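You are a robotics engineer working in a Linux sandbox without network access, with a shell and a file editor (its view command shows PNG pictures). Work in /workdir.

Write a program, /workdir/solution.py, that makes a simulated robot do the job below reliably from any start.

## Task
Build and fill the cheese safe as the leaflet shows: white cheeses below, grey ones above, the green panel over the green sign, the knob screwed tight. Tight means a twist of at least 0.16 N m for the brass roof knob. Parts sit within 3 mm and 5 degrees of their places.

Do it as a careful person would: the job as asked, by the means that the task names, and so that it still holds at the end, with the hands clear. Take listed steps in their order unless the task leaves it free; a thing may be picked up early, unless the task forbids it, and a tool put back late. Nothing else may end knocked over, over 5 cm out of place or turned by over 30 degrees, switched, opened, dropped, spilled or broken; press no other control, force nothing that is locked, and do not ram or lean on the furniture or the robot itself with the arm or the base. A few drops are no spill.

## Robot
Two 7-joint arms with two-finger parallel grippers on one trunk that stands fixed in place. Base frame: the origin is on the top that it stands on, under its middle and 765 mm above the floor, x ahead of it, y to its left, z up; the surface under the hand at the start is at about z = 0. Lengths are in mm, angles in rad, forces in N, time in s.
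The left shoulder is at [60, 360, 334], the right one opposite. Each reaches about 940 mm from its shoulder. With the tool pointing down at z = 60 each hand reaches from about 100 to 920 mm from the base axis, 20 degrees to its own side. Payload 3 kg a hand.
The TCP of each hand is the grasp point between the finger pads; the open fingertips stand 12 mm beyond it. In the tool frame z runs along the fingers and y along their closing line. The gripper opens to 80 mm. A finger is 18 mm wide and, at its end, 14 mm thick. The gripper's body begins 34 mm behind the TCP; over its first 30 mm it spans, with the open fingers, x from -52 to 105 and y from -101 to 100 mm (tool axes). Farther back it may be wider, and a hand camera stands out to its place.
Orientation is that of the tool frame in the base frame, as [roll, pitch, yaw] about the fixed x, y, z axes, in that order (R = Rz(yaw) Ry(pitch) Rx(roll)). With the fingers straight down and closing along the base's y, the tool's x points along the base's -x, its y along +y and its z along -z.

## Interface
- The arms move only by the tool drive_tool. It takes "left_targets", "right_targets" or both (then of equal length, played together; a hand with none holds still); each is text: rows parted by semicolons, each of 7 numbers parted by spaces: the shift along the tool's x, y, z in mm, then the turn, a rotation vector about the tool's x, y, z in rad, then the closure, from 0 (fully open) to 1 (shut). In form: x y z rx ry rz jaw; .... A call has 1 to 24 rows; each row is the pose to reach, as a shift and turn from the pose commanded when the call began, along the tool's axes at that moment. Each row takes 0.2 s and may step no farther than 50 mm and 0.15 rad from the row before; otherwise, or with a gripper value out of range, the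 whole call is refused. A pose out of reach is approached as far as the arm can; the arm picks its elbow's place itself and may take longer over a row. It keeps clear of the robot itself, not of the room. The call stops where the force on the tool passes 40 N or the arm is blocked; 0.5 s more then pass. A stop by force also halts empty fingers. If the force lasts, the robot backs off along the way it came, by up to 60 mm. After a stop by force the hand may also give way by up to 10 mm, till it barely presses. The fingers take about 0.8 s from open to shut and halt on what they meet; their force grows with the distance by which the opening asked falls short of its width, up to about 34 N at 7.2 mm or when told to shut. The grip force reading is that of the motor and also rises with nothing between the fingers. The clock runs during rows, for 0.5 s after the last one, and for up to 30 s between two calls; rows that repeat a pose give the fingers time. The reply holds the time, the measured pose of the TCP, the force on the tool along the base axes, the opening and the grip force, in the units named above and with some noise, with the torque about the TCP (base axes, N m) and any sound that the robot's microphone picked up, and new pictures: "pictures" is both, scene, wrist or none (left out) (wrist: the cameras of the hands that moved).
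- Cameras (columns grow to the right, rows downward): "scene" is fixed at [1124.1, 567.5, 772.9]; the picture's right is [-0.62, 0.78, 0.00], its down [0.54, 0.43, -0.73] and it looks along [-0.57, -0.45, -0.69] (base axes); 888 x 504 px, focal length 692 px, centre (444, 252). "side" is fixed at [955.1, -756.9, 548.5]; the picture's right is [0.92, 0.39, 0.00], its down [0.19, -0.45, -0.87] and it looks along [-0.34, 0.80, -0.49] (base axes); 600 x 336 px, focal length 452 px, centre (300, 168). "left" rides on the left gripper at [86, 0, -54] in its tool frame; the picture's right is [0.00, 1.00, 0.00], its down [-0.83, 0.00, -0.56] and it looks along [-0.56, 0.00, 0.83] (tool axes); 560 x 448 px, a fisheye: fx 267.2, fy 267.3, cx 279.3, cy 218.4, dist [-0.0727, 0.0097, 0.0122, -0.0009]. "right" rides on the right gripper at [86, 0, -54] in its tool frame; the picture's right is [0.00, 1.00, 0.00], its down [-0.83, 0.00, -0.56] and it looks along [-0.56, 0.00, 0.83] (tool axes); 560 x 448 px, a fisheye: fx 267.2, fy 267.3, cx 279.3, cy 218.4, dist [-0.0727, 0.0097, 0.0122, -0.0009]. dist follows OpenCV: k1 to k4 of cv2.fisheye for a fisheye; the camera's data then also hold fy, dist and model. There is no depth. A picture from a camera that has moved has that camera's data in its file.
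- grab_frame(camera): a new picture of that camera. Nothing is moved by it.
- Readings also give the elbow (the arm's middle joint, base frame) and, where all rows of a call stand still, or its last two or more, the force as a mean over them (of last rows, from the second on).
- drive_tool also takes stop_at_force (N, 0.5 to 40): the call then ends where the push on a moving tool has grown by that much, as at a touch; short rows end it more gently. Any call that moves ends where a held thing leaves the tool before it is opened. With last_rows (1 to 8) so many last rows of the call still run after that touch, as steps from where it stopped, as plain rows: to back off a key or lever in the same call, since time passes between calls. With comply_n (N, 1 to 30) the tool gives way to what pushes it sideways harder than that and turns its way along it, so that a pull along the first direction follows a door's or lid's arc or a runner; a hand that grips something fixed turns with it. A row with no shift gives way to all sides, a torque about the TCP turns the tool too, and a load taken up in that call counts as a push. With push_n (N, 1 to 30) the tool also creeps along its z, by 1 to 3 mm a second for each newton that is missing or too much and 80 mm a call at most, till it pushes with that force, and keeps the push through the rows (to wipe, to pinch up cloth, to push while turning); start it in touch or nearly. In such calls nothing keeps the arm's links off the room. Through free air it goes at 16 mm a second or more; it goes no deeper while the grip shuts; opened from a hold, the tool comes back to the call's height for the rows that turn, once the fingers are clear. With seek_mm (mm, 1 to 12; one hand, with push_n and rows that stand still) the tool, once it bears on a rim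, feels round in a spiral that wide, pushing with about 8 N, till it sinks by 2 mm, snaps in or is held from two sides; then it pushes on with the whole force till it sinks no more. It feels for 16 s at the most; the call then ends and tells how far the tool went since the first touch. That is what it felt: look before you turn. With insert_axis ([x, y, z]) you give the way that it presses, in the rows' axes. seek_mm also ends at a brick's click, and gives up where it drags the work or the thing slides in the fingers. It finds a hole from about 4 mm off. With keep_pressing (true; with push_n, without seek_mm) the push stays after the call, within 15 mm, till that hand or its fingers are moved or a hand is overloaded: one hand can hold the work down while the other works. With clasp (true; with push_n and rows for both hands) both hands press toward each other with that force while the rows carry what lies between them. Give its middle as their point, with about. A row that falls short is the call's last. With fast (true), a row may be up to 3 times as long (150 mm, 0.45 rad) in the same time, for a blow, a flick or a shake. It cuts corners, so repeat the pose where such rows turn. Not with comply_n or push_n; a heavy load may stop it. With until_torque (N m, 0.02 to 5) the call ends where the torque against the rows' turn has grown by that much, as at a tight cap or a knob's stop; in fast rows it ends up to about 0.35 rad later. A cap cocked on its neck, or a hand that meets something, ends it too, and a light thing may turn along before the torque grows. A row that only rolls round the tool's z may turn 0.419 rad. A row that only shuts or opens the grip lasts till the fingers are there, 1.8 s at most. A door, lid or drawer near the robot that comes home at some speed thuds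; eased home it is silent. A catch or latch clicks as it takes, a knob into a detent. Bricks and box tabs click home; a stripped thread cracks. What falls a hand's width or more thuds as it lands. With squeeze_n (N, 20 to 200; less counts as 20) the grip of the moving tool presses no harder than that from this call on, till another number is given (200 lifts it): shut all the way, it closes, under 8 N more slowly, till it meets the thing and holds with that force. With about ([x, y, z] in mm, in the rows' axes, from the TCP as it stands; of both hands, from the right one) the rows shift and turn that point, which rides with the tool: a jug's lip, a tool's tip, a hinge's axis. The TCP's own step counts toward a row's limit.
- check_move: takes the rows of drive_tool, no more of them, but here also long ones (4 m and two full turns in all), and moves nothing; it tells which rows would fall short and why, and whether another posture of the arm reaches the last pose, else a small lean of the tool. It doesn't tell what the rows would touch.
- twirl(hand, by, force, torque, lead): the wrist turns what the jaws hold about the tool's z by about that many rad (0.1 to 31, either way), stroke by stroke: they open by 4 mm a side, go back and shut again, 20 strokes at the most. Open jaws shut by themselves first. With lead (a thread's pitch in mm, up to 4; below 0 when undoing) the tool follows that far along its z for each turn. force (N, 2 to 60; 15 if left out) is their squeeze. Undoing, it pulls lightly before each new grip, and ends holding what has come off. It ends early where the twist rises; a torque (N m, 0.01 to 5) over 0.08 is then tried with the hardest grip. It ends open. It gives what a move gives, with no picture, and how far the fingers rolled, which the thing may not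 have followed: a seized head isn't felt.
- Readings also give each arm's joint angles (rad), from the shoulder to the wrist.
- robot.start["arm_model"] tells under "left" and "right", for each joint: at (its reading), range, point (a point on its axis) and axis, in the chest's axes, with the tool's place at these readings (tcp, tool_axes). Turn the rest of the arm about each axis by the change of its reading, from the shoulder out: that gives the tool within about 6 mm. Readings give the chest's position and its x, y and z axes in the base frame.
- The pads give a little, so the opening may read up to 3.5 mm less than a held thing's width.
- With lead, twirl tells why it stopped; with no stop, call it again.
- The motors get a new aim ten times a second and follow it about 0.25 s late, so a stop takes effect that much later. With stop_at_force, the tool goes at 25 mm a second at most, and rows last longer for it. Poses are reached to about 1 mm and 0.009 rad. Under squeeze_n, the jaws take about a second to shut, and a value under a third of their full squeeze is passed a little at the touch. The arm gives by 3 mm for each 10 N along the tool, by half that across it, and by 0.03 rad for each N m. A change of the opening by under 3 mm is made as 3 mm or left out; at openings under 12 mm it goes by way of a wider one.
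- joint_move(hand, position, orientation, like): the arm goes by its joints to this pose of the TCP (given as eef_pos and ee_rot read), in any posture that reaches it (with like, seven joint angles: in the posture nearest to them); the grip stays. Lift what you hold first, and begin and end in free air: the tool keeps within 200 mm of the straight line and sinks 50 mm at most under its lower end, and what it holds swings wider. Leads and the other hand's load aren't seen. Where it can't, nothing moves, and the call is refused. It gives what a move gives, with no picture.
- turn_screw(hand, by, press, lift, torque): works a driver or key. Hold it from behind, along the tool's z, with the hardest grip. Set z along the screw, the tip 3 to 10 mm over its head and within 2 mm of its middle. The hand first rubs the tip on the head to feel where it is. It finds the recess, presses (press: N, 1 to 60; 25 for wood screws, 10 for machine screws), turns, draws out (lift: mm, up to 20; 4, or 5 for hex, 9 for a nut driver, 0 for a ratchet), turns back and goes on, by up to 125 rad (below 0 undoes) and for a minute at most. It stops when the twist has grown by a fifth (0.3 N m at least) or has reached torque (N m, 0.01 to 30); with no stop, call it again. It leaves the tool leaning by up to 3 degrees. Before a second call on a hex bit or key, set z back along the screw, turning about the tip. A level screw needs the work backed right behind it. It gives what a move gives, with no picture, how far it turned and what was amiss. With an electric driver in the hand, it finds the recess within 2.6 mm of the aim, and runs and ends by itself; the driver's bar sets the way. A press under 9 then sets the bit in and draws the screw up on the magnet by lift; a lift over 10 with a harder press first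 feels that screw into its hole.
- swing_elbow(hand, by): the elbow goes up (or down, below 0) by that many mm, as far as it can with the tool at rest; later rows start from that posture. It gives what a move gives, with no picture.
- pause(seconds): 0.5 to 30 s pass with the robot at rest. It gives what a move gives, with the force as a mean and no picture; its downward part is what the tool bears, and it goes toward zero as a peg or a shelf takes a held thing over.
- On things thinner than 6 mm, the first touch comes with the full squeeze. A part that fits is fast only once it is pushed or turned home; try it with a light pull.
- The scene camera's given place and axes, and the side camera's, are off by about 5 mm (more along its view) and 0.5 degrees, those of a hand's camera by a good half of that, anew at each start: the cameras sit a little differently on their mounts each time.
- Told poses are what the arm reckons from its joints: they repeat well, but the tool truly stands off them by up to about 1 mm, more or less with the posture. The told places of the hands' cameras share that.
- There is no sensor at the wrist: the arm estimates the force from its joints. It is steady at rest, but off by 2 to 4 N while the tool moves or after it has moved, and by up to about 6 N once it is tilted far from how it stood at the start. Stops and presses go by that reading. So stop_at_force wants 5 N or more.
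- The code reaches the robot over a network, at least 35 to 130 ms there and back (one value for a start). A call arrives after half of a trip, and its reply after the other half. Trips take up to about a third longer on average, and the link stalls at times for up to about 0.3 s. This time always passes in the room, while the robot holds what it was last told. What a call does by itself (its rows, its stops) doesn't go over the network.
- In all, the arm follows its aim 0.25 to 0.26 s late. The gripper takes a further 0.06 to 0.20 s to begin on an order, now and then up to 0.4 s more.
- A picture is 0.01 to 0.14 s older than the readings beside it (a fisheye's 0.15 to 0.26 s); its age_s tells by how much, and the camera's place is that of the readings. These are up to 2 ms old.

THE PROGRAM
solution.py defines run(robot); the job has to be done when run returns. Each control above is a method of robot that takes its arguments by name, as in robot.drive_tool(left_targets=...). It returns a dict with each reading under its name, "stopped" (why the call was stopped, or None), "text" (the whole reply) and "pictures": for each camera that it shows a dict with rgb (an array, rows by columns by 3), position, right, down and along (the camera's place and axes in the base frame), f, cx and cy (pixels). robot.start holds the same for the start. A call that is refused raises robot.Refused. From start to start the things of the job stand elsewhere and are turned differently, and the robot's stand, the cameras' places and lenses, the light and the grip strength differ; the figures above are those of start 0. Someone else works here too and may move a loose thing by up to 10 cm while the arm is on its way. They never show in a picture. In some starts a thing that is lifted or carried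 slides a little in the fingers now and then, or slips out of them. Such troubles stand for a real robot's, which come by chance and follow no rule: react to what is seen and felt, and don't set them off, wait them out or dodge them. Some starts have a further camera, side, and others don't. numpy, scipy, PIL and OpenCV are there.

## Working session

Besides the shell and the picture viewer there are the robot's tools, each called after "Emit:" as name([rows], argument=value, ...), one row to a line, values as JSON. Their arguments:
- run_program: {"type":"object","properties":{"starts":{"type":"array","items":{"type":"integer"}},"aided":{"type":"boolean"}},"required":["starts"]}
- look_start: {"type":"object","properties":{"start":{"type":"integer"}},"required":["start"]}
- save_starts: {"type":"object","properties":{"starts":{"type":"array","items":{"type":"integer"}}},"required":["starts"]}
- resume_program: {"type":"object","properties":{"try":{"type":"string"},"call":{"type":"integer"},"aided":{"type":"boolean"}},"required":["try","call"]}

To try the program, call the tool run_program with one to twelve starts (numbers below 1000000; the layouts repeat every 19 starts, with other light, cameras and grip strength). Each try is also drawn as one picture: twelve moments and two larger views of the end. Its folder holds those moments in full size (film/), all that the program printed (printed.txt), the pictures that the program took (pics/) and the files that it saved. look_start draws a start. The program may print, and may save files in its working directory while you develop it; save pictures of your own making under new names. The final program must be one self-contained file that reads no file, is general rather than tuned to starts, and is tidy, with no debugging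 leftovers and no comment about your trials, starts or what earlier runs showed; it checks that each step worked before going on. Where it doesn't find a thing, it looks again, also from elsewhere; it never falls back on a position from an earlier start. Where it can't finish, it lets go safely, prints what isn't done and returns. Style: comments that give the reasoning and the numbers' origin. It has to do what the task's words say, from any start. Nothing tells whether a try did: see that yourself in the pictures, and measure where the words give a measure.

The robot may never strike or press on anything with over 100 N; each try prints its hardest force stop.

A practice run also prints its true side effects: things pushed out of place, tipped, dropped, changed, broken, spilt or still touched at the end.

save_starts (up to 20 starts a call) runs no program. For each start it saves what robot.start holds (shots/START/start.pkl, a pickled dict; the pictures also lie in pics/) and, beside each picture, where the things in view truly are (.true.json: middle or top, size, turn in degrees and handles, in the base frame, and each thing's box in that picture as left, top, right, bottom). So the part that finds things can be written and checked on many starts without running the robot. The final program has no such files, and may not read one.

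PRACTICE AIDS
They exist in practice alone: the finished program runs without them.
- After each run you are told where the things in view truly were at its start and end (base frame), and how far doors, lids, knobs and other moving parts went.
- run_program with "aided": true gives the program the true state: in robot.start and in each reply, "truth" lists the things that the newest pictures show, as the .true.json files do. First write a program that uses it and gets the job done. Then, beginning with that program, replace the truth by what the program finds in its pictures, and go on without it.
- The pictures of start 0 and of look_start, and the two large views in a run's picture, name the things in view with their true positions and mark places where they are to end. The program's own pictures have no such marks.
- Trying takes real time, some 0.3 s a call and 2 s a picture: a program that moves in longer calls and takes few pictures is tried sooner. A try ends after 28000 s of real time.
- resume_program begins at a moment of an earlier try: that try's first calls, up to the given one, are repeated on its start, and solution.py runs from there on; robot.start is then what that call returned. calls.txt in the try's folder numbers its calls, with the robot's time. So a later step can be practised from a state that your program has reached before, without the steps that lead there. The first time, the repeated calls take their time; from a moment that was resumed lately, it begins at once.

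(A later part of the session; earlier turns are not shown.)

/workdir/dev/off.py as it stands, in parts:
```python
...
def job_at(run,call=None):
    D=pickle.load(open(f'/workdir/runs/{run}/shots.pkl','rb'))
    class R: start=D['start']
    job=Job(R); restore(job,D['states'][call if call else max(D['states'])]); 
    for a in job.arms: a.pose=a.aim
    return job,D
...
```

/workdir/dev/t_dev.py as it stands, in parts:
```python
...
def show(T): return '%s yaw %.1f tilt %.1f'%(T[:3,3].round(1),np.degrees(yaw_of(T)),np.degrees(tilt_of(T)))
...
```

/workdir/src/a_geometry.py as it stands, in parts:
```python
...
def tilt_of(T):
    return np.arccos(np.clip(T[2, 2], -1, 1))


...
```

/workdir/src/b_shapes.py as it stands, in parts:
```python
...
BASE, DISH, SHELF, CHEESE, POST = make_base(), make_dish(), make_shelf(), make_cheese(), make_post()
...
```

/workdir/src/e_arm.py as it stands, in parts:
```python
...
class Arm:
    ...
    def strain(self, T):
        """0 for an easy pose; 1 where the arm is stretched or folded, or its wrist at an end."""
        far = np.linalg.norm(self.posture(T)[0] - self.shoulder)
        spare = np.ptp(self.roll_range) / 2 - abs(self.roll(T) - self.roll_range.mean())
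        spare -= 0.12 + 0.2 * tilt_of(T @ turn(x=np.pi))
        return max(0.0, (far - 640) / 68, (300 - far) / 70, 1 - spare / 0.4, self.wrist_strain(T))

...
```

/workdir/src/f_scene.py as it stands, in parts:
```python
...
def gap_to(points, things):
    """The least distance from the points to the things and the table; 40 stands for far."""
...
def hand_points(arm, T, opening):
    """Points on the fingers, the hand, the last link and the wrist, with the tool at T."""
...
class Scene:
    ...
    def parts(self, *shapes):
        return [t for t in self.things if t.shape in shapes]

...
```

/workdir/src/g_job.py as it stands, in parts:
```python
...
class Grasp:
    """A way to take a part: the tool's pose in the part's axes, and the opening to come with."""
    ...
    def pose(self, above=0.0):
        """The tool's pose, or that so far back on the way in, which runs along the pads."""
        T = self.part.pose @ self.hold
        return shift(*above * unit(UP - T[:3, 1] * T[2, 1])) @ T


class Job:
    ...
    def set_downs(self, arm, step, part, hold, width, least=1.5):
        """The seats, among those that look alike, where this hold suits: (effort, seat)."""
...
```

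```bash
cd /workdir && sed -n 1,290p src/g_job.py
```

```text
# ---------------------------------------------------------------- the job

class Step:
    """One part's place. seat: in the base's axes; entry: how far above it the part first
    meets its guide; play: how far beside the middle it still goes in."""

    def __init__(self, name, seat, entry, play):
        self.name, self.seat, self.entry, self.play, self.done = name, seat, entry, play, False
        self.shape = next(shape for shape in KIT if name.endswith(shape.name))


def leaflet_steps():
    """The leaflet's pictures 2 to 10; its first one is the base, which lies ready."""
    dish, shelf = BASE_TOP - RECESS_DEPTH, BASE_TOP - SLOT_DEPTH
    roof = BASE_TOP + PANEL_HEIGHT - LIP_DEPTH
    rings = (-RING_PLACE, RING_PLACE)
    steps = [Step("dish", shift(z=dish), RECESS_DEPTH, 0.6)]
    steps += [Step("white cheese", shift(x, 0, dish + DISH_PLATE), 4, 2.0) for x in rings]
    steps += [Step("shelf", shift(z=shelf), SLOT_DEPTH, 0.5)]
    steps += [Step("grey cheese", shift(x, 0, shelf + SHELF_PLATE), 4, 2.0) for x in rings]
    steps += [Step("post", shift(x, y, BASE_TOP - SOCKET_DEPTH), SOCKET_DEPTH, 0.3)
              for x, y in rectangle(2 * POST_PLACE, 2 * POST_PLACE)]
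    steps += [Step("plain panel" if k < 4 else "green panel", turn(z=k * np.pi / 2) @ shift(0, -POST_PLACE, BASE_TOP),
                   PANEL_HEIGHT, 0.5) for k in (1, 2, 3, 4)]
    steps += [Step("roof", shift(z=roof), LIP_DEPTH, 0.9)]
    return steps + [Step("knob", shift(z=roof + BLOCK_TOP), STUD_TOP - BLOCK_TOP, 0.6)]


class Grasp:
    """A way to take a part: the tool's pose in the part's axes, and the opening to come with."""

    def __init__(self, arm, part, hold, width, opening):
        self.arm, self.part, self.hold, self.width, self.opening = arm, part, hold, width, opening

    def pose(self, above=0.0):
        """The tool's pose, or that so far back on the way in, which runs along the pads."""
        T = self.part.pose @ self.hold
        return shift(*above * unit(UP - T[:3, 1] * T[2, 1])) @ T


class Job:
    def __init__(self, robot):
        self.robot, self.scene, self.steps = robot, Scene(), leaflet_steps()
        self.left, self.right = Arm(robot, "left"), Arm(robot, "right")
        self.arms = self.left, self.right
        self.surveys, self.unsure = 0, True
        self.chances = 0                    # tries left to set the held part in as it is held
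        self.trying, self.failed = [], []   # poses of the hand: being tried, and tried in vain

    # ------------------------------------------------------------ getting about

    def other(self, arm):
        return self.right if arm is self.left else self.left

    def room(self, arm, T, opening):
        """The gap between the hand at T, with what it holds, and everything else."""
        things = [t for t in self.scene.things if t is not arm.held]
        points = hand_points(arm, T, opening)
        if arm.held:
            points = np.vstack([points, carry(T @ arm.in_hand, arm.held.shape.skin)])
        return gap_to(points, things + [Thing(ARM, self.other(arm).pose)])

    def travel(self, arm, goal, look=False):
        """Up, across and down, no higher than is needed to pass everything by 14 mm."""
        start, opening = arm.aim, max(arm.opening, 80 * (1 - arm.jaw))
        ends = min(self.room(arm, start, opening), self.room(arm, goal, opening))

        def raised(T, height):
            T = shift(z=max(0, height - T[2, 3])) @ T
            # High up the arm reaches less far.
            return min((shift(*arm.inward(T) * d) @ T for d in range(0, 81, 20)), key=lambda P: max(arm.strain(P), 0.9))

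        def free(A, B, gap):
            return all(self.room(arm, T, opening) > gap for T in arm.line(A, B, 15, 0.1))

        def easy(A, B):
            strains = [arm.wrist_strain(T) for T in [A] + arm.line(A, B)]
            return max(strains) < max(0.5, strains[0], strains[-1]) + 0.01

        for height in np.arange(min(start[2, 3], goal[2, 3]), 420, 15):
            A, B = (raised(T, height) if T[2, 3] < height else T for T in (start, goal))
            if easy(A, B) and free(A, B, 14) and free(start, A, min(ends, 3) - 1) and free(B, goal, min(ends, 3) - 1):
                stops = [T for T in (A, B) if T is not start and T is not goal]
                pace = 32 if arm.held else 45
                if B is not goal:
                    arm.move(*stops, step=pace)
                    arm.raise_elbow()
                    return arm.move(goal, step=pace, look=look)
                arm.move(*stops, goal, step=pace)
                arm.raise_elbow()
                return arm.look() if look else None
        raise Trouble("there is no free way for the %s hand" % arm.name)

    def park(self, arm, wide=False):
        """Over its own side of the table, or wide of it; from there it need not come back."""
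        far, near = (shift(x, arm.side * y, z) @ hand_down() for x, y, z in ((300, 680, 330), (440, 390, 290)))
        rests = [far] if wide else [near, far]
        if min(apart(arm.aim, rest)[0] for rest in rests) > 5:
            self.travel(arm, rests[0])

    def straighten(self, arm):
        """A move by the joints may sink by 50 mm and swings the hand about, so it is made high
        over the arm's own side, or as near to there as the flipped arm still gets."""
        if arm.is_flipped():
            high = shift(480, arm.side * 400, 380) @ hand_down()
            with contextlib.suppress(Trouble):
                arm.move(shift(z=max(0, 320 - arm.aim[2, 3])) @ arm.aim, high, step=25)
            arm.unflip(high)

    def settle(self, arm, goal, tip, within):
        """The arm creeps in from above and from the side that has the most room. All joints have
        to move for that, so the side is one between the ways toward and round the shoulder."""
        sides = [carry(turn(z=k * np.pi / 4), 5.7 * arm.inward(goal)) for k in (1, 3, 5, 7)]
        ways = [5.6 * UP + share * side for share in (1, 0.3) for side in sides]
        arm.settle(goal, tip, within, max(ways, key=lambda way: min(3, self.room(arm, shift(*way) @ goal, arm.opening))))

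    def begin(self, arm, T):
        """The other hand makes way for work at T."""
        self.trying = [(arm, T)]
        self.park(self.other(arm), wide=arm.side * T[1, 3] < -120)

    def back_off(self, arm):
        """After a trouble: empty fingers let go of whatever they caught, and the hand rises."""
        if arm.has_lost():
            self.scene.things.remove(arm.held)
            arm.held = None
        if not arm.held and arm.jaw == 1:
            arm.grip(arm.opening + 10)
        if arm.pose[2, 3] < 240 and not arm.is_flipped():
            arm.feel(shift(z=50) @ arm.aim, 15, step=10)
        self.straighten(arm)

    # ------------------------------------------------------------ finding the kit

    def look_from(self, arm, eye, yaw, pitch):
        """The view, in a list, with the camera at eye; an empty list if that is out of reach."""
        T = hand_down(yaw, pitch)
        T = shift(*(np.array(eye, float) - T[:3, :3] @ arm.mount[:3, 3])) @ T
        if arm.strain(T) >= 1:
            return []
        view = self.travel(arm, T, look=True)
        view.blockers.append((ARM.solids, self.other(arm).pose))
        return [view]

    def overview(self):
        """Steep pictures of the whole table, from well above the leaflet's top edge.
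        Each time they are taken from other places."""
        dx, dy, dyaw = ((0, 0, 0), (60, 50, 0.5), (-30, -60, -0.5))[self.surveys % 3]
        self.surveys += 1
        views = []
        for arm, eyes in ((self.right, ((560, -20, 380, 0), (400, -60, 400, 0), (430, -280, 350, 0), (600, -280, 350, 0))),
                          (self.left, ((600, 340, 370, 0), (380, 380, 380, 0), (500, 170, 370, 1.5)))):
            if not arm.held:
                self.park(self.other(arm))
                arm.jaw = 0.0
                for x, y, z, yaw in eyes:
                    views += self.look_from(arm, (x + dx, y + dy, z), yaw + dyaw, 0.35)
        return views

    def calibrate(self, views):
        """Each hand looks at the base from three sides; only the true mounts make these agree."""
        base, close = self.scene.base, []
        for arm in self.arms:
            self.park(self.other(arm))
            for yaw in -arm.side * np.array([0, 0.5, 1]) * np.pi:
                close += self.look_from(arm, base.pivot + turn(z=yaw)[:3, :3] @ [-110, 0, 200], yaw, 0)
        views += close
        errors = {arm.name: np.eye(4) for arm in self.arms}
        fit(views, {base: FLAT}, self.scene.things, (6, 4, 3, 2, 1.2, 0.8), mounts=errors)
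        log('   calib', [round(support([v], base, self.scene.things)[0], 2) for v in close])  #D
        if min(support([view], base, self.scene.things)[0] for view in close) < SEEN:
            raise Trouble("the views of the base do not agree")
        for arm in self.arms:
            arm.mount = arm.mount @ errors[arm.name]

    def survey(self):
        """Look over the table and bring the scene up to date."""
        scene, margin = self.scene, 80 * (self.surveys > 0)
        views = self.overview()
        scene.find_base(views)
        if not scene.parts(LEAFLET):
            scene.find_leaflet(views)
        if scene.wood is None:
            self.calibrate(views)
            scene.face_sign(views)
            scene.wood = colour(views, scene.base, np.vstack([DISC + [x, 0, BASE_TOP] for x in (-75, 75)]), scene.things)
        scene.forget_moved(views)
        scene.find_parts(views, margin, next(step for step in self.steps if not step.done))
        scene.sort_colours(views)

    def take_stock(self):
        for arm in self.arms:
            self.back_off(arm)
        if self.left.held or self.right.held:
            # The free hand sees only its own side well; the rest waits till both are free.
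            self.scene.find_base(self.overview())
            return
        for _ in range(3):
            self.survey()
            if not self.scene.missing():
                break
        self.unsure = False

    # ------------------------------------------------------------ choosing a grasp

    def effort(self, arm, poses, opening, ignored, least=1.5):
        """What speaks against these poses of the hand, or infinity."""
        strain = max(arm.strain(T) for T in poses)
        if strain >= 1:
            return np.inf
        gap, things = 40, [t for t in self.scene.things if t not in ignored]
        for T in poses:
            gap = min(gap, gap_to(hand_points(arm, T, opening), things))
            if gap < least:
                return np.inf
        failures = sum(who is arm and np.all(np.less(apart(T, poses[0]), (15, 0.3))) for who, T in self.failed)
        return 8 * strain ** 2 + 0.12 * max(0, 7 - gap) ** 2 + 8 * failures

    def set_downs(self, arm, step, part, hold, width, least=1.5):
        """The seats, among those that look alike, where this hold suits: (effort, seat)."""
        options = [(np.inf, step.seat)]
        for twin in part.shape.twins:
            T = self.scene.base.pose @ step.seat @ twin @ hold
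            # The knob can be screwed only along the tool's own axis; a close fit needs a steep look.
            if tilt_of(T @ turn(x=np.pi)) < rad(3.6 if part.shape is KNOB else 40 if step.play < 1 else 66):
                poses = [shift(z=z) @ T for z in (0, 15, step.entry + 30)]
                options.append((self.effort(arm, poses, width + 10, [part], least), step.seat @ twin))
        return options

    def plan(self, parts, step=None, without=()):
        """The easiest grasp of any of these parts that also suits the step's place, or None.
        The things in without are taken to be gone."""
        ways = []
        for part, arm in itertools.product(parts, self.arms):
            for (kind, (hold, width, cost)), twin in itertools.product(enumerate(part.shape.grasps), part.shape.twins):
                for spare, extra in ((16, 0), (9, 4)):
                    grasp = Grasp(arm, part, twin @ hold, width, width + spare)
                    T = grasp.pose()
                    if T[2, 2] < -0.4 and arm.strain(T) < 1:
                        ease = cost + extra + 6 * tilt_of(T @ turn(x=np.pi)) + 0.4 * abs(arm.roll(T) - 0.6 * arm.side)
                        ways.append((ease + 4 * (arm.side * (part.pivot[1] - self.scene.base.pivot[1]) < 0), kind, grasp))
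        best, least, ends = None, np.inf, {}
        for ease, kind, grasp in sorted(ways, key=lambda way: way[0]):
            arm, part = grasp.arm, grasp.part
            if step and ease < least:
                if (arm, kind) not in ends:
                    ends[arm, kind] = min(c for c, _ in self.set_downs(arm, step, part, grasp.hold, grasp.width))
                ease += ends[arm, kind]
            if ease < least:
                ease += self.effort(arm, [grasp.pose(z) for z in (0, 15, 35, 60, 90)], grasp.opening, [part, *without])
            if ease < least:
                best, least = grasp, ease
        if best and not without: log('plan', best.part.name, step and 'for seat', best.arm.name, show(best.part.pose), 'hand', show(best.pose() @ inv(hand_down()))[-22:], 'open', best.opening, 'cost %.1f' % least)  #D
        return best

    def plan_room(self, parts):
        """No part can be taken so as to suit its place. The grasp to move one of them
        into the open instead, or else what is in its way, the steadiest thing first."""
        def topples(thing):
            size = thing.shape.bounds[1] - thing.shape.bounds[0]
            return size[2] / size[:2].min()

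        grasp = self.plan(parts)
        near = [t for t in self.scene.loose() if t not in parts
                and min(np.linalg.norm((t.pivot - p.pivot)[:2]) for p in parts) < 150]
        groups = [group for count in (1, 2, 3) for group in itertools.combinations(near, count)]
        for group in sorted(groups, key=lambda group: sum(3 + topples(t) for t in group)):
            if not grasp and self.plan(parts, without=group):
                grasp = self.plan(sorted(group, key=topples)[:1]) or self.plan(group)
        return grasp

    # ------------------------------------------------------------ taking a part

    def sight(self, part, views, slack, before=0.0):
        """Fit the part. Someone may have moved it, or a neighbour, since the look before,
        so the newest view has to bear them out by itself. Returns the share confirmed."""
        scene, view = self.scene, views[-1]
        old = part.pose  #D
        scene.refine(views, part, slack, WIDE)
        share = scene.trial(view, part, part.pose, leeway(1, 0.02, 1e-4, 0.02))[0]
        log('  look %.2f' % share, delta(old, part.pose))  #D
        if share < max(SEEN, 0.7 * before) and scene.shows(view, part):
            raise Trouble("the %s is not where it was" % part.name)
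        for thing in scene.loose():
            if thing is not part and not thing.doubted and np.linalg.norm(thing.pivot - part.pivot) < 260:
                if support([view], thing, scene.things)[1] > 30 and scene.trial(view, thing, thing.pose, FLAT)[0] < 0.35:
                    thing.doubted = True
                    raise Trouble("a %s nearby is not where it was" % thing.name)
        return share
```

```bash
cd /workdir && sed -n 290,560p src/g_job.py
```

```text
    def pick(self, grasp):
        arm, part = grasp.arm, grasp.part
        self.begin(arm, grasp.pose())
        arm.jaw = 1 - grasp.opening / 80
        # The lower look is taken with the fingertips 12 mm over the part's top.
        low = part.skin[:, 2].max() - grasp.pose()[2, 3] + 24
        views = [self.travel(arm, grasp.pose(low + 55), look=True)]
        share = self.sight(part, views, FLAT if part.flat else leeway(3, 0.02, 0.02, 0.05))
        views.append(arm.move(grasp.pose(low), step=25, look=True))
        self.sight(part, views, FLAT if part.flat else LOOSE, share)
        self.settle(arm, grasp.pose(low - 4), np.zeros(3), 0.6)
        way = grasp.pose()[:3, 3] - grasp.pose(low - 4)[:3, 3]
        if arm.feel(shift(*way) @ arm.aim, 7, step=10):
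            raise Trouble("the fingers met something beside the %s" % part.name)
        view = arm.look()
        share, pose = self.scene.trial(view, part, part.pose, leeway(2, 0.02, 0.02, 0.05))
        log('  between %.2f' % share, delta(part.pose, pose))  #D
        if self.scene.shows(view, part) and (share < 0.35 or apart(pose, part.pose)[0] > 3.5):
            raise Trouble("the %s is not between the fingers" % part.name)
        # Cheese is held with the softest grip there is.
        arm.grip(0, squeeze_n=20 if part.shape is CHEESE else 200)
        log('  grip', arm.opening, arm.reply[arm.name + '_finger_force'], arm.force)  #D
        if not grasp.width - 4 < arm.opening < grasp.width + 2:
            raise Trouble("the fingers did not close on the %s" % part.name)
        arm.take(part, grasp.hold)
        self.see_held(arm, arm.move(shift(*unit(-way) * 25) @ arm.aim, step=6, look=True))

    # ------------------------------------------------------------ setting it in

    def see_held(self, arm, view):
        """Fit the held part. One picture tells its height and its swing between the pads worse
        than the grasp did: a slide counts only if it is over 1.3 mm or 1.2 degrees and fits better."""
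        part, scene, was = arm.held, self.scene, arm.held.pose
        fits = [scene.trial(view, part, was, np.array([0.7, 1, 0.05, 0.004, 0.002, 0.004]))]
        for drop in (0, 5, 10, 15):
            share, pose = scene.trial(view, part, shift(z=-drop) @ was, np.array([1, 1, 2, 0.004, 0.006, 0.004]))
            if (was - pose)[2] @ np.r_[part.shape.pivot, 1] > 1.3:
                fits.append((share - 0.03, pose))
        for swing in (-0.15, -0.06, 0.06, 0.15):
            share, pose = scene.trial(view, part, arm.pose @ turn(y=swing) @ arm.in_hand, np.array([2, 1, 3, 0.01, 0.05, 0.01]))
            if apart(was, pose)[1] > rad(1.2):
                fits.append((share - 0.1, pose))
        share, pose = max(fits, key=lambda f: f[0])
        log('  held %.2f' % fits[0][0], delta(inv(arm.pose) @ was @ part.hold, inv(arm.pose) @ pose @ part.hold), 'SLID %.2f' % share if pose is not fits[0][1] else '')  #D
        if share < 0.4:
            raise Trouble("the %s is not in the hand as it was" % part.name)
        arm.carry_at(pose)

    def see_safe(self, view):
        scene, old = self.scene, self.scene.base.pose
        if scene.shows(view, scene.base, *scene.built()):
            share = scene.refine_safe([view], leeway(3, 0.3, 0.002, 0.02))
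            log('  safe %.2f' % share, delta(old, scene.base.pose))  #D
            if share < SEEN:
                scene.put_base(old)
                raise Trouble("the safe is not where it was")

    def height(self, arm, goal):
        """How far the held part is above the pose goal."""
        return arm.held.pivot[2] - carry(goal, arm.held.shape.pivot)[2]

    def lower(self, arm, goal, entry):
        """Lower the held part till it bears on something. Stops act 0.25 s late, so it creeps
        where it may touch. Cheese dents from 7 N on and is let go just short of its place."""
        legs = [(0.3, 2)] if arm.held.shape is CHEESE else [(entry - 3, 1), (3, 4), (-4, 1)]
        for height, pace in legs:
            way = self.height(arm, goal) - height
            if way > 0 and (arm.feel(shift(z=-way) @ arm.aim, 7, pace) or self.height(arm, goal) > height + 2):
                break
            if height > 50:
                # A panel that has one corner on a post swings in the fingers with next to no force.
                before = arm.in_hand
                self.see_held(arm, arm.look())
                if apart(before, arm.in_hand)[1] > rad(1.2):
                    break
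        log('  down: h %.1f' % self.height(arm, goal), arm.force)  #D

    def let_go(self, arm):
        """Open and rise; returns the view of what was left there."""
        if arm.held.shape is PANEL:
            # On its edge a panel tips over from 3.6 degrees on. Fingers that open by only 3 mm
            # a side catch it at 2.3 degrees; they wait till it has stopped rocking.
            arm.release(6.5)
            arm.follow([arm.aim] * 8 + arm.line(arm.aim, shift(z=21) @ arm.aim, 3))
            return arm.move(shift(z=24) @ arm.aim, step=12, look=True)
        arm.release(12)
        return arm.move(shift(z=8) @ arm.aim, shift(z=45) @ arm.aim, step=15, look=True)

    def place(self, arm, step):
        part, scene = arm.held, self.scene
        hold = inv(arm.in_hand)
        effort, seat = min(self.set_downs(arm, step, part, hold, arm.width, least=-1),
                           key=lambda o: o[0] + 0.3 * abs(arm.roll(scene.base.pose @ o[1] @ hold) - arm.roll(arm.aim)))
        if effort == np.inf:
            self.chances = 0
            raise Trouble("the %s cannot be set in as it is held" % part.name)

        def over(height):
            return shift(z=step.entry + height) @ scene.base.pose @ seat @ inv(arm.in_hand)

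        def see(view):
            self.see_held(arm, view)
            self.see_safe(view)

        def is_in():
            # The knob goes half way down the stud before its thread begins.
            limit = 9 if part.shape is KNOB else min(2.5, step.entry - 2)
            return self.height(arm, scene.base.pose @ seat) < limit

        self.begin(arm, over(-step.entry))
        # Cheese passes the tab beside its ring; the roof would hide the safe and looks from aside.
        first = over(36 if part.shape is CHEESE else 20) @ shift(x=-35 * (part.shape is ROOF))
        see(self.travel(arm, first, look=True))
        if step.play < 1 and part.shape is not ROOF:
            see(arm.move(over(3), step=10, look=True))
        # What bears on a rim is looked at again, and then tried a little to each side.
        for x, y in ((0, 0), (0, 0), (0.9, 0), (-0.9, 0), (0, 0.8), (0, -0.8)):
            self.settle(arm, over(2.5) @ shift(x, y), carry(arm.in_hand @ inv(seat) @ step.seat, np.zeros(3)), step.play / 2.5)
            log('  settled', delta(scene.base.pose @ seat, part.pose))  #D
            self.lower(arm, scene.base.pose @ seat, step.entry)
            if not is_in():
                see(arm.look())
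            if is_in():
                break
            arm.move(shift(z=step.entry + 3 - self.height(arm, scene.base.pose @ seat)) @ arm.aim, step=5)
        else:
            raise Trouble("the %s does not go in" % part.name)
        if part.shape is KNOB:
            self.tighten(arm)
        view = self.let_go(arm)
        part.pose, part.flat = scene.base.pose @ seat, False
        self.confirm(view, step, part, seat)

    def tighten(self, arm):
        """The thread is six turns long. A twist that rises within the first two means that the
        knob is cocked. The twist reads up to 0.08 N m off, hence 0.25 for the 0.16 asked."""
        rolled = 0.0
        for _ in range(8):
            angle, stopped = arm.twirl(15, 0.25)
            rolled += angle
            if stopped and rolled > 4 * np.pi:
                return
            if stopped:
                arm.twirl(-rolled - 3, 0.25)
                rolled = 0.0
            if rolled > 20 * np.pi:
                break
        self.let_go(arm)
        raise Trouble("the knob does not come tight")

    def confirm(self, view, step, part, seat):
        """The part is in if the picture fits no other pose clearly better than its seat.
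        The knob has already shown by its twist that it is."""
        scene = self.scene
        self.see_safe(view)
        seated = scene.trial(view, part, scene.base.pose @ seat, leeway(0.6, 0.4, 0.01, 0.2 if part.shape is KNOB else 0.01))[0]
        free, part.pose = scene.trial(view, part, scene.base.pose @ seat, LOOSE)
        log('  check %.2f free %.2f' % (seated, free), delta(scene.base.pose @ seat, part.pose))  #D
        if seated < max(SEEN, free - 0.15) and part.shape is not KNOB:
            raise Trouble("the %s does not sit in its place" % part.name)
        part.seat, part.pose, step.done = seat, scene.base.pose @ seat, True

    def spare_place(self, arm):
        """A pose in which the held part can stand upright, out of the way; else the one it had."""
        part, hold = arm.held, inv(arm.in_hand)
        rest = min(part.shape.twins, key=lambda T: ((T @ hold)[2, 2].round(2), apart(T, np.eye(4))[1]))
        for goal in self.scene.free_places(part, rest):
            poses = [shift(z=z) @ goal @ hold for z in (0, 20, 60)]
            if self.effort(arm, poses, arm.width + 12, [part]) < 3:
                return goal
        return arm.origin

    def set_aside(self, arm):
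        part, goal = arm.held, self.spare_place(arm)
        log('  aside', part.name, show(goal))  #D
        self.begin(arm, goal @ inv(arm.in_hand))
        self.see_held(arm, self.travel(arm, shift(z=20) @ goal @ inv(arm.in_hand), look=True))
        arm.move(shift(z=6) @ goal @ inv(arm.in_hand), step=6)
        self.lower(arm, goal, 3)
        if self.height(arm, goal) > 3:
            raise Trouble("the %s met something on the free spot" % part.name)
        part.flat = True
        view = self.let_go(arm)
        part.pose = goal
        self.sight(part, [view], FLAT)

    # ------------------------------------------------------------ the steps

    def advance(self, step):
        """One go at a step, from wherever the last one ended."""
        scene = self.scene
        arm = next((arm for arm in self.arms if arm.held), None)
        if not arm:
            for arm in self.arms:
                self.straighten(arm)
            parts = [t for t in scene.loose() if t.name == step.name]
            if not parts:
                raise Trouble("no %s is in sight" % step.name)
            for part in parts:
                # A part that a doubtful picture disowned may sit in its place after all.
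                if part.shape is not KNOB and part.shape.distance(carry(inv(scene.base.pose @ step.seat), part.skin)).max() < 2:
                    part.seat, step.done = step.seat, True
                    return
            grasp = self.plan(parts, step)
            self.chances = 2 if grasp else 0
            grasp = grasp or self.plan_room(parts)
            if not grasp:
                raise Trouble("no %s can be reached" % step.name)
            arm = grasp.arm
            self.pick(grasp)
        if self.chances:
            self.chances -= 1
            self.place(arm, step)
        else:
            self.set_aside(arm)

    def do(self, step):
        """After any trouble the hands back off and the table is looked over anew."""
        for _ in range(10):
            try:
                if self.unsure:
                    self.take_stock()
                self.advance(step)
            except (Trouble, self.robot.Refused) as trouble:
                print("%s: %s; looking again." % (step.name, trouble))
                self.failed += self.trying
                self.trying, self.unsure = [], True
            if step.done:
                break
        return step.done

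    def finish(self):
        """Whatever is still held is put down, and the hands go clear."""
        for arm, action in itertools.product(self.arms, (self.back_off, self.put_down, self.park)):
            try:
                action(arm)
            except (Trouble, self.robot.Refused) as trouble:
                print("While clearing up: %s." % trouble)

    def put_down(self, arm):
        """On a free spot, or else back where it was taken: there is surely something under it."""
        try:
            if arm.held:
                self.set_aside(arm)
        finally:
            if arm.held:
                self.travel(arm, shift(z=30) @ arm.origin @ inv(arm.in_hand))
                arm.feel(shift(z=-35) @ arm.aim, 7, step=2)
                self.let_go(arm)


def run(robot):
    job = Job(robot)
    for step in job.steps:
        if not job.do(step):
            break
    job.finish()
    undone = [step.name for step in job.steps if not step.done]
    print("Not done: %s." % ", ".join(undone) if undone else "The cheese safe is built and filled, and its knob is tight.")
```

```bash
cd /workdir && cat dev/off.py dev/t_dev.py dev/guard.py dev/build.py dev/lg.sh dev/allplans.py
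```

```text
exec(open('/workdir/dev/data.py').read())
_show=show
exec(open('/workdir/dev/guard.py').read()); exec(open('/workdir/dev/t_dev.py').read())
def job_at(run,call=None):
    D=pickle.load(open(f'/workdir/runs/{run}/shots.pkl','rb'))
    class R: start=D['start']
    job=Job(R); restore(job,D['states'][call if call else max(D['states'])]); 
    for a in job.arms: a.pose=a.aim
    return job,D
def layout(n):
    """a Job with the true things of layout n"""
    st=pickle.load(open(f'/workdir/shots/{n}/start.pkl','rb'))
    class R: start=st
    job=Job(R); T={}
    for f in glob.glob(f'/workdir/shots/{n}/pics/*.true.json'):
        for t in json.load(open(f))['things']: T[(t['name'],tuple(t['centre']))]=t
    for (name,c),t in T.items():
        k=name.split()[-1]; sh=SHAPES[k]; th=Thing(sh,shift(*c)@turn(z=rad(t['yaw']))@shift(z=-t['size'][2]/2))
        if k=='cheese': th.name='white cheese' if 'white' in name else 'grey cheese'
        if k=='panel': th.name='green panel' if 'green' in name else 'plain panel'
        job.scene.things.append(th)
    sc=job.scene; sc.base=sc.parts(BASE)[0]
    P=sc.parts(POST); m=np.mean([p.pose[:3,3] for p in P],0)
    rack=Thing(RACK,shift(m[0],m[1],0)@turn(z=yaw_of(sc.parts(PANEL)[0].pose)-np.pi/2)@shift(y=40)); sc.things+=[rack,Thing(TRAY,shift(m[0]-14,rack.pose[1,3]-607)@turn(z=-0.02))]
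    L=pickle.load(open('/workdir/tmp/leaf.pkl','rb')); l,k=L.get(n,(shift(355,55),L[4][1]))
    sc.things+=[Thing(LEAFLET,l),Thing(KNOB,k)]
    return job
_C={}
def shot(run,n):
    """view n of a run (with the mounts of that time) and the things as they were believed before it was used"""
    if run not in _C: _C[run]=load(run)
    V,_,D=_C[run]; s=[s for s in D['shots'] if s['n']==n][0]
    return [v for v in V if v.n==n][0],things_of(s['state'])
def crop(v,box,scale=4):
    x0,y0,x1,y1=box; return cv2.resize(v.rgb[y0:y1,x0:x1,::-1].astype(np.uint8),None,fx=scale,fy=scale,interpolation=cv2.INTER_CUBIC)
def measure(groups,build,par,freepar,sig=(2.5,1.5,1,.8,.8),parsd=3):
    """groups: list of (views, pose, leeway, other things). Joint fit of dims and poses."""
    par=dict(par); th=[Thing(build(par),g[1].copy()) for g in groups]; m=len(freepar)
    n=m+6*len(th); stiff=1/np.concatenate([np.full(m,parsd*1.)]+[g[2] for g in groups])**2; moved=np.zeros(n)
    for sigma in sig:
      for it in range(3):
        sh=build(par); N=np.diag(stiff); b=-stiff*moved; alt=[]
        for k in freepar:
            for e in (1e-3,-1e-3):
                s2=build({**par,k:par[k]+e})
                if len(s2.points)==len(sh.points): break
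            alt.append((s2,e))
        for gi,(t,g) in enumerate(zip(th,groups)):
            t.shape=sh
            for v in g[0]:
                tr=Trace(v,t,[t]+list(g[3]),np.ceil(2.5*sigma+2))
                if not len(tr.local): continue
                way,tot,P,uv=tr.pull(sigma); G=tr.gradient(P,uv)
                eye=carry(inv(t.pose),v.eye); allp=sh.edges_from(eye)[0]
                idx=np.argmin(np.linalg.norm(tr.local[:,None]-allp[None],axis=2),1); J=np.zeros((len(way),n))
                for k,(s2,e) in enumerate(alt):
                    a2=s2.edges_from(eye)[0]
                    if len(a2)==len(allp): J[:,k]=(((a2-allp)[idx]/e)@t.pose[:3,:3].T*G).sum(1)
                o=m+6*gi; R=t.pose[:3,:3]; J[:,o:o+6]=np.c_[G@R,np.cross(P-t.pose[:3,3],G)@R]
                w=tr.weight*tot/(tot+.15)/max(sigma,1)**2
                N+=J.T@(J*w[:,None]); b+=J.T@(way*w)
        s=np.linalg.solve(N,b); moved+=s
        for k,nm in enumerate(freepar): par[nm]+=s[k]
        for gi,t in enumerate(th): q=s[m+6*gi:m+6*gi+6]; t.pose=t.pose@shift(*q[:3])@turn(*q[3:])
    sd=np.sqrt(np.diag(np.linalg.inv(N)))[:m]
    print({k:'%.2f+-%.2f'%(par[k],e) for k,e in zip(freepar,sd)})
    for t,g in zip(th,groups): t.shape=build(par); print('   ',show(t.pose),'%.2f'%support(g[0],t,[t]+list(g[3]))[0])
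    return par,th
def flat(T,z): return shift(T[0,3],T[1,3],z)@turn(z=yaw_of(T))
def fk(start,name,q):
    m=start['arm_model'][name]; M=np.eye(4); P=[]; A=[]
    for p,a,d in zip(m['point'],m['axis'],np.array(q)-m['at']):
        P.append(carry(M,p)+[0,0,334]); A.append(M[:3,:3]@a); M=M@shift(*p)@turn(*unit(a)*d)@shift(*-np.array(p))
    return np.array(P),np.array(A)
def swivel(sh,e,w):
    n=unit(w-sh); up=unit(UP-n*n[2]); d=unit((e-sh)-n*((e-sh)@n)); return np.degrees(np.arctan2(np.cross(up,d)@n,up@d))
import json
G=None
def log(*a): print(*a,flush=True)
def show(T): return '%s yaw %.1f tilt %.1f'%(T[:3,3].round(1),np.degrees(yaw_of(T)),np.degrees(tilt_of(T)))
def delta(A,B): return '%s %s'%((B[:3,3]-A[:3,3]).round(1),np.degrees(rotvec(B@inv(A))).round(1))
SHAPES={s.name:s for s in (BASE,DISH,SHELF,CHEESE,POST,PANEL,ROOF,KNOB,RACK,TRAY,LEAFLET)}
def state(job):
    T=job.scene.things
    return dict(things=[(t.shape.name,t.name,t.pose,t.seat) for t in T],flat=[t.flat for t in T],wood=job.scene.wood,done=[s.done for s in job.steps],
                mounts={a.name:a.mount for a in job.arms},arms={a.name:(a.aim,a.jaw) for a in job.arms},n=G._n,unsure=job.unsure,surveys=job.surveys,chances=job.chances,
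                taken={a.name:a.origin for a in job.arms},held={a.name:(T.index(a.held),a.in_hand,a.width) for a in job.arms if a.held})
def restore(job,st):
    for k,(sh,name,pose,seat) in enumerate(st['things']):
        t=Thing(SHAPES[sh],pose); t.name=name; t.seat=seat; job.scene.things.append(t); t.flat=st['flat'][k] if 'flat' in st else seat is None
    if job.scene.parts(BASE): job.scene.base=job.scene.parts(BASE)[0]
    job.scene.wood=st['wood']; job.unsure=st.get('unsure',False); job.surveys=st.get('surveys',1); job.chances=st.get('chances',0)
    for s,k in zip(job.steps,st['done']): s.done=k is not None and k is not False
    for a in job.arms:
        a.mount=st['mounts'][a.name]; a.aim,a.jaw=st['arms'][a.name]
        if a.name in st.get('held',{}): k,a.in_hand,a.width=st['held'][a.name]; a.held=job.scene.things[k]; a.held.hold=inv(a.in_hand); a.origin=st.get('taken',{}).get(a.name)
def run(robot):
    global G
    import sys
    real=sys.stdout; sys.stdout=open('log.txt','w',buffering=1)
    try: last=run2(robot)
    finally:
        sys.stdout.close(); sys.stdout=real
        print(open('log.txt').read()[-json.load(open('/workdir/tmp/cfg.json')).get('echo',0)-len(LAST[0]):])
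LAST=['']
def run2(robot):
    global G
    cfg=json.load(open('/workdir/tmp/cfg.json'))
    G=Guard(robot,cfg.get('budget',1100)); states={}
    start=robot.start
    if cfg.get('resume'):
        D=pickle.load(open('/workdir/runs/%s/shots.pkl'%cfg['resume'][0],'rb')); start=D['start']
        G.start={**start,**{k:v for k,v in robot.start.items() if k!='pictures'}}
    job=Job(G); look=Arm.view; tally=[]
    def spy(arm):
        v=look(arm); G.shots[-1]['state']=state(job); return v
    Arm.view=spy
    def marked(name):
        f=getattr(Job,name)
        def g(self,*a):
            states[G._n]=state(job); log('===',name,*[x.name for x in a],'call',G._n,'t %.0f real %.0f'%(G.last['clock'],time.time()-G.t0))
            try: return f(self,*a)
            except Trouble as e: tally.append('%s@%d'%(e,G._n)); raise
        setattr(Job,name,g)
    marked('advance'); marked('take_stock')
    try:
        if cfg.get('resume'): G._n=cfg['resume'][1]; restore(job,D['states'][G._n])
        if cfg.get('pre'): exec(cfg['pre'],{**globals(),**locals()})
        for k,step in enumerate(job.steps[:cfg.get('steps',99)]):
            if not step.done and not job.do(step): break
        job.finish()
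    except Budget as e: log('BUDGET','call',G._n)
    finally:
        pickle.dump(dict(shots=G.shots,start=start,states=states,mounts={a.name:a.mount for a in job.arms}),open('shots.pkl','wb'))
        LAST[0]=('done %d/16 real %.0f calls %d %s'%(sum(s.done for s in job.steps),time.time()-G.t0,G._n,tally))[:500]+'\n'; print(LAST[0],end='')
import pickle, time, os
np.set_printoptions(precision=2, suppress=True, linewidth=170)
class Budget(BaseException): pass
class Guard:
    """dev only: call budget + log"""
    def __init__(s,robot,limit): s._r=robot; s._n=0; s._limit=limit; s.start=robot.start; s.Refused=robot.Refused; s.shots=[]; s.t0=time.time(); s.last=robot.start
    def __getattr__(s,k):
        f=getattr(s._r,k)
        def g(**kw):
            s._n+=1
            if s._n>s._limit: raise Budget()
            r=f(**kw); s.last=r
            for c,p in (r.get('pictures') or {}).items(): s.shots.append(dict(n=s._n,cam=c,pic=p,read={a:b for a,b in r.items() if a!='pictures'}))
            return r
        return g
"""build.py [tail files...]: src/*.py (+ dev tails) -> solution.py"""
import sys,glob
s=''.join(open(f).read() for f in sorted(glob.glob('/workdir/src/*.py')))
for t in sys.argv[1:]: s+=open('/workdir/dev/'+t).read()+'\n'
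open('/workdir/solution.py','w').write(s.rstrip()+'\n')
compile(s,'solution.py','exec'); print(len(s.splitlines()),'lines')
#!/bin/bash
# lg.sh run from_call to_call
awk -v a=$2 -v b=$3 '/^===/{for(i=1;i<=NF;i++) if($i=="call") c=$(i+1)} c>=a && c<=b' $(ls /workdir/runs/$1/log.txt /workdir/runs/$1/printed.txt 2>/dev/null | head -1) | grep -v "^      elbow\|^      joints" | sed 's/stopped in row \([0-9]*\) ([a-z]* hand): the force on the tool changed by as much as was asked.*short/touch r\1 short/; s/  */ /g; s/\[ /[/g; s/ \]/]/g' | cut -c1-${4:-170}
exec(open('/workdir/dev/off.py').read())
log=lambda *a:None
for n in map(int,sys.argv[1:]):
    job=layout(n); t0=time.time(); row=[]
    for step in job.steps:
        for k in range(4):
            parts=[t for t in job.scene.loose() if t.name==step.name]
            g=job.plan(parts,step)
            if g: break
            t1=time.time(); g=job.plan_room(parts)
            if not g: break
            a=g.arm; a.held,a.in_hand,a.width,a.aim=g.part,inv(g.hold),g.width,g.pose(); was=g.part.pivot[:2]
            try: goal=job.spare_place(a)
            except Trouble as e: row.append(str(e)); g=None; a.held=None; break
            row.append('ROOM for %s: %s %s p%.0f %s -> %s (%.0fs)'%(step.name,a.name,g.part.name,np.degrees(tilt_of(g.pose()@turn(x=np.pi))),was.round(),goal[:3,3].round(),time.time()-t1)); g.part.pose=goal; a.held=None; g=None
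        if g is None: row.append('**%s NONE %s**'%(step.name,[p.pivot[:2] for p in parts])); p=parts[0]; seat=step.seat
        else:
            p=g.part; c,seat=min(job.set_downs(g.arm,step,p,g.hold,g.width),key=lambda o:o[0])
            things=[t for t in job.scene.things if t is not p]
            gap=min(gap_to(hand_points(g.arm,g.pose(z),g.opening),things) for z in (0,15,35,60,90))
            if gap<3.5 or g.arm.strain(g.pose())>.7: row.append('%s:%s p%.0f g%.1f s%.1f e%.0f'%(step.name[:7],g.arm.name[0],np.degrees(tilt_of(g.pose()@turn(x=np.pi))),gap,g.arm.strain(g.pose()),c))
        p.seat=seat; p.pose=job.scene.base.pose@seat
    print(n,'%.0fs'%(time.time()-t0),' | '.join(row),flush=True)
```

```bash
cd /workdir && cat > tmp/a1.py <<'E'
exec(open('/workdir/dev/off.py').read())
job,D=job_at('030_start42',252)
for t in job.scene.things: print(t.name,show(t.pose),t.seat is not None)
post=[t for t in job.scene.parts(POST) if tilt_of(t.pose)>1 and tilt_of(t.pose)<2]
step=job.steps[6]
print([ (s.name,s.done) for s in job.steps])
for part in post:
  for arm in job.arms:
    for (kind,(hold,width,cost)),twin in itertools.product(enumerate(part.shape.grasps),part.shape.twins):
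        g=Grasp(arm,part,twin@hold,width,width+16); T=g.pose()
        if T[2,2]<-0.4:
            things=[t for t in job.scene.things if t is not part]
            gaps={t.name:round(min(gap_to(hand_points(arm,g.pose(z),g.opening)+[0,0,0],[t]) for z in (0,15,35,60,90)),1) for t in things}
            print(arm.name,kind,show(T),'strain %.2f'%arm.strain(T),{k:v for k,v in gaps.items() if v<3},[round(c,1) for c,_ in job.set_downs(arm,step,part,g.hold,width)])
E
python tmp/a1.py; dev/lg.sh 030_start42 160 400 | tail -40
```

```text
base [640.3   9.3   0.9] yaw 86.5 tilt 0.1 False
leaflet [357.1  52.9  -0. ] yaw -0.2 tilt 0.0 False
rack [565.5 346.8   0. ] yaw -1.1 tilt 0.0 False
plain panel [446.7 413.4   8. ] yaw 88.8 tilt 0.0 False
post [706.  -64.8   9. ] yaw -93.5 tilt 0.1 True
plain panel [526.8 411.6   8. ] yaw 88.8 tilt 0.0 False
post [574.7  83.5   8.7] yaw -3.5 tilt 0.1 True
green panel [606.7 410.    8. ] yaw 88.8 tilt 0.0 False
post [714.4  75.    8.7] yaw -3.5 tilt 0.1 True
plain panel [687.1 408.5   8. ] yaw 88.8 tilt 0.0 False
roof [ 438.6 -298.8    8. ] yaw 5.8 tilt 0.0 False
shelf [640.3   9.4  23.9] yaw 86.5 tilt 0.1 True
dish [640.3   9.4  23.9] yaw 86.5 tilt 0.1 True
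knob [ 501.2 -164.8    8. ] yaw -0.3 tilt 0.0 False
white cheese [642.2  39.3  31.8] yaw -138.5 tilt 0.1 True
white cheese [638.5 -20.6  31.9] yaw -93.5 tilt 0.1 True
grey cheese [638.5 -20.5  74.9] yaw 176.5 tilt 0.1 True
grey cheese [392.6 411.9   3.6] yaw 0.3 tilt 10.8 False
tray [ 553.2 -262.7    0. ] yaw 178.8 tilt 0.0 False
post [401.6 148.1  11. ] yaw 28.8 tilt 90.0 False
[('dish', True), ('white cheese', True), ('white cheese', True), ('shelf', True), ('grey cheese', True), ('grey cheese', True), ('post', True), ('post', True), ('post', True), ('post', False), ('plain panel', False), ('plain panel', False), ('plain panel', False), ('green panel', False), ('roof', False), ('knob', False)]
left 3 [487.4 195.4  11. ] yaw 28.8 tilt 120.0 strain 0.00 {'base': np.float64(-10.0), 'leaflet': np.float64(-10.0), 'rack': np.float64(-10.0), 'plain panel': np.float64(-10.0), 'post': np.float64(-10.0), 'green panel': np.float64(-10.0), 'roof': np.float64(-10.0), 'shelf': np.float64(-10.0), 'dish': np.float64(-10.0), 'knob': np.float64(-10.0), 'white cheese': np.float64(-10.0), 'grey cheese': np.float64(-10.0), 'tray': np.float64(-10.0)} [inf, inf, inf, inf, np.float64(0.5)]
left 3 [416.5 156.3  11. ] yaw -151.2 tilt 120.0 strain 0.42 {'base': np.float64(-10.0), 'leaflet': np.float64(-10.0), 'rack': np.float64(-10.0), 'plain panel': np.float64(-10.0), 'post': np.float64(-10.0), 'green panel': np.float64(-10.0), 'roof': np.float64(-10.0), 'shelf': np.float64(-10.0), 'dish': np.float64(-10.0), 'knob': np.float64(-10.0), 'white cheese': np.float64(-10.0), 'grey cheese': np.float64(-10.0), 'tray': np.float64(-10.0)} [inf, inf, inf, inf, np.float64(0.5)]
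left 4 [487.4 195.4  11. ] yaw -151.2 tilt 120.0 strain 0.00 {'base': np.float64(-62.3), 'leaflet': np.float64(-62.3), 'rack': np.float64(-62.3), 'plain panel': np.float64(-62.3), 'post': np.float64(-62.3), 'green panel': np.float64(-62.3), 'roof': np.float64(-62.3), 'shelf': np.float64(-62.3), 'dish': np.float64(-62.3), 'knob': np.float64(-62.3), 'white cheese': np.float64(-62.3), 'grey cheese': np.float64(-62.3), 'tray': np.float64(-62.3)} [inf, inf, inf, np.float64(1.6), np.float64(0.5)]
left 4 [416.5 156.3  11. ] yaw 28.8 tilt 120.0 strain 1.01 {'base': np.float64(-62.3), 'leaflet': np.float64(-62.3), 'rack': np.float64(-62.3), 'plain panel': np.float64(-62.3), 'post': np.float64(-62.3), 'green panel': np.float64(-62.3), 'roof': np.float64(-62.3), 'shelf': np.float64(-62.3), 'dish': np.float64(-62.3), 'knob': np.float64(-62.3), 'white cheese': np.float64(-62.3), 'grey cheese': np.float64(-62.3), 'tray': np.float64(-62.3)} [inf, inf, inf, np.float64(1.6), np.float64(0.5)]
left 5 [483.1 193.   17. ] yaw 28.8 tilt 135.0 strain 0.00 {'base': np.float64(1.4), 'leaflet': np.float64(1.4), 'rack': np.float64(-3.4), 'plain panel': np.float64(1.4), 'post': np.float64(1.4), 'green panel': np.float64(1.4), 'roof': np.float64(1.4), 'shelf': np.float64(1.4), 'dish': np.float64(1.4), 'knob': np.float64(1.4), 'white cheese': np.float64(1.4), 'grey cheese': np.float64(1.4), 'tray': np.float64(1.4)} [inf]
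left 5 [420.9 158.7  17. ] yaw -151.2 tilt 135.0 strain 0.42 {'base': np.float64(1.4), 'leaflet': np.float64(-3.0), 'rack': np.float64(1.4), 'plain panel': np.float64(1.4), 'post': np.float64(1.4), 'green panel': np.float64(1.4), 'roof': np.float64(1.4), 'shelf': np.float64(1.4), 'dish': np.float64(1.4), 'knob': np.float64(1.4), 'white cheese': np.float64(1.4), 'grey cheese': np.float64(1.4), 'tray': np.float64(1.4)} [inf]
right 3 [487.4 195.4  11. ] yaw 28.8 tilt 120.0 strain 2.83 {'base': np.float64(-10.0), 'leaflet': np.float64(-10.0), 'rack': np.float64(-10.0), 'plain panel': np.float64(-10.0), 'post': np.float64(-10.0), 'green panel': np.float64(-10.0), 'roof': np.float64(-10.0), 'shelf': np.float64(-10.0), 'dish': np.float64(-10.0), 'knob': np.float64(-10.0), 'white cheese': np.float64(-10.0), 'grey cheese': np.float64(-10.0), 'tray': np.float64(-10.0)} [inf, np.float64(0.5), inf, inf, np.float64(2.6)]
right 3 [416.5 156.3  11. ] yaw -151.2 tilt 120.0 strain 0.88 {'base': np.float64(-10.0), 'leaflet': np.float64(-10.0), 'rack': np.float64(-10.0), 'plain panel': np.float64(-10.0), 'post': np.float64(-10.0), 'green panel': np.float64(-10.0), 'roof': np.float64(-10.0), 'shelf': np.float64(-10.0), 'dish': np.float64(-10.0), 'knob': np.float64(-10.0), 'white cheese': np.float64(-10.0), 'grey cheese': np.float64(-10.0), 'tray': np.float64(-10.0)} [inf, np.float64(0.5), inf, inf, np.float64(2.6)]
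right 4 [487.4 195.4  11. ] yaw -151.2 tilt 120.0 strain 2.83 {'base': np.float64(-62.3), 'leaflet': np.float64(-62.3), 'rack': np.float64(-62.3), 'plain panel': np.float64(-62.3), 'post': np.float64(-62.3), 'green panel': np.float64(-62.3), 'roof': np.float64(-62.3), 'shelf': np.float64(-62.3), 'dish': np.float64(-62.3), 'knob': np.float64(-62.3), 'white cheese': np.float64(-62.3), 'grey cheese': np.float64(-62.3), 'tray': np.float64(-62.3)} [inf, np.float64(0.5), inf, np.float64(3.6), np.float64(2.6)]
right 4 [416.5 156.3  11. ] yaw 28.8 tilt 120.0 strain 1.42 {'base': np.float64(-62.3), 'leaflet': np.float64(-62.3), 'rack': np.float64(-62.3), 'plain panel': np.float64(-62.3), 'post': np.float64(-62.3), 'green panel': np.float64(-62.3), 'roof': np.float64(-62.3), 'shelf': np.float64(-62.3), 'dish': np.float64(-62.3), 'knob': np.float64(-62.3), 'white cheese': np.float64(-62.3), 'grey cheese': np.float64(-62.3), 'tray': np.float64(-62.3)} [inf, np.float64(0.5), inf, np.float64(3.6), np.float64(2.6)]
right 5 [483.1 193.   17. ] yaw 28.8 tilt 135.0 strain 1.99 {'base': np.float64(1.4), 'leaflet': np.float64(1.4), 'rack': np.float64(-3.4), 'plain panel': np.float64(1.4), 'post': np.float64(1.4), 'green panel': np.float64(1.4), 'roof': np.float64(1.4), 'shelf': np.float64(1.4), 'dish': np.float64(1.4), 'knob': np.float64(1.4), 'white cheese': np.float64(1.4), 'grey cheese': np.float64(1.4), 'tray': np.float64(1.4)} [inf]
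right 5 [420.9 158.7  17. ] yaw -151.2 tilt 135.0 strain 0.64 {'base': np.float64(1.4), 'leaflet': np.float64(-3.0), 'rack': np.float64(1.4), 'plain panel': np.float64(1.4), 'post': np.float64(1.4), 'green panel': np.float64(1.4), 'roof': np.float64(1.4), 'shelf': np.float64(1.4), 'dish': np.float64(1.4), 'knob': np.float64(1.4), 'white cheese': np.float64(1.4), 'grey cheese': np.float64(1.4), 'tray': np.float64(1.4)} [inf]
 stop: touch r8 short [1. -0.4 4.3] [0.2 0.2 -0.1] F [1. 1.9 -0.4] T [-0.23, 0.09, -0.05] 
 down: h -0.3 [1. 1.9 -0.4]
 safe 0.68 [-0.3 0.2 -0.1] [0. 0. -0.]
 check 0.89 free 0.89 [-0.2 -0.1 0.2] [0.2 -0.1 0.3]
=== advance post call 229 t 495 real 145
plan post for seat left [604.4 306.2 8.] yaw -1.2 tilt 0.0 hand 6.] yaw -1.2 tilt 0.0 open 38 cost 0.3
 look 0.81 [0.1 0.3 0.] [-0. 0. 0.2]
 look 0.84 [0.6 -0. 0.] [-0. 0. -0.1]
 between 0.82 [0.1 -0.1 0.] [-0.1 0.8 -0.5]
 grip 22.0 22.7 [0.2 0.8 2.]
 held 0.78 [-1.1 0.6 -0.1] [0. 0.4 0.] 
 held 0.85 [-0. 0.1 -0.1] [0.1 0.2 0.] 
 safe 0.62 [0.3 -0.1 0.] [0.2 -0.2 0.1]
 held 0.87 [-0.1 -0. -0.] [0. 0.1 0.] 
 safe 0.55 [-0.2 0.1 0.2] [-0. 0.2 0.]
 settled [0.1 -0.6 22.6] [-0.1 -0.1 -0.1]
 stop: touch r7 short [-0.2 -0.2 3.] [-0.1 -0.1 -0.1] F [-1. 0.2 0.8] T [-0.05, -0.12, -0.1] 
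 down: h -0.7 [-1. 0.2 0.8]
 safe 0.63 [0.1 -0.2 -0.] [-0.1 -0. -0.2]
 check 0.85 free 0.85 [-0.6 -0.7 -0.6] [0. 0.3 0.4]
=== advance post call 252 t 541 real 203
post: no post can be reached; looking again.
=== take_stock call 252 t 541 real 203
=== advance post call 268 t 570 real 232
post: no post can be reached; looking again.
=== take_stock call 268 t 570 real 232
=== advance post call 284 t 605 real 266
post: no post can be reached; looking again.
=== take_stock call 284 t 605 real 266
=== advance post call 300 t 636 real 300
post: no post can be reached; looking again.
=== take_stock call 300 t 636 real 300
=== advance post call 314 t 667 real 328
post: no post can be reached; looking again.
=== take_stock call 314 t 667 real 329
=== advance post call 330 t 700 real 357
post: no post can be reached; looking again.
=== take_stock call 330 t 700 real 357
BUDGET call 331
done 9/16 real 358 calls 331 ['no post can be reached@252', 'no post can be reached@268', 'no post can be reached@284', 'no post can be reached@300', 'no post can be reac
```

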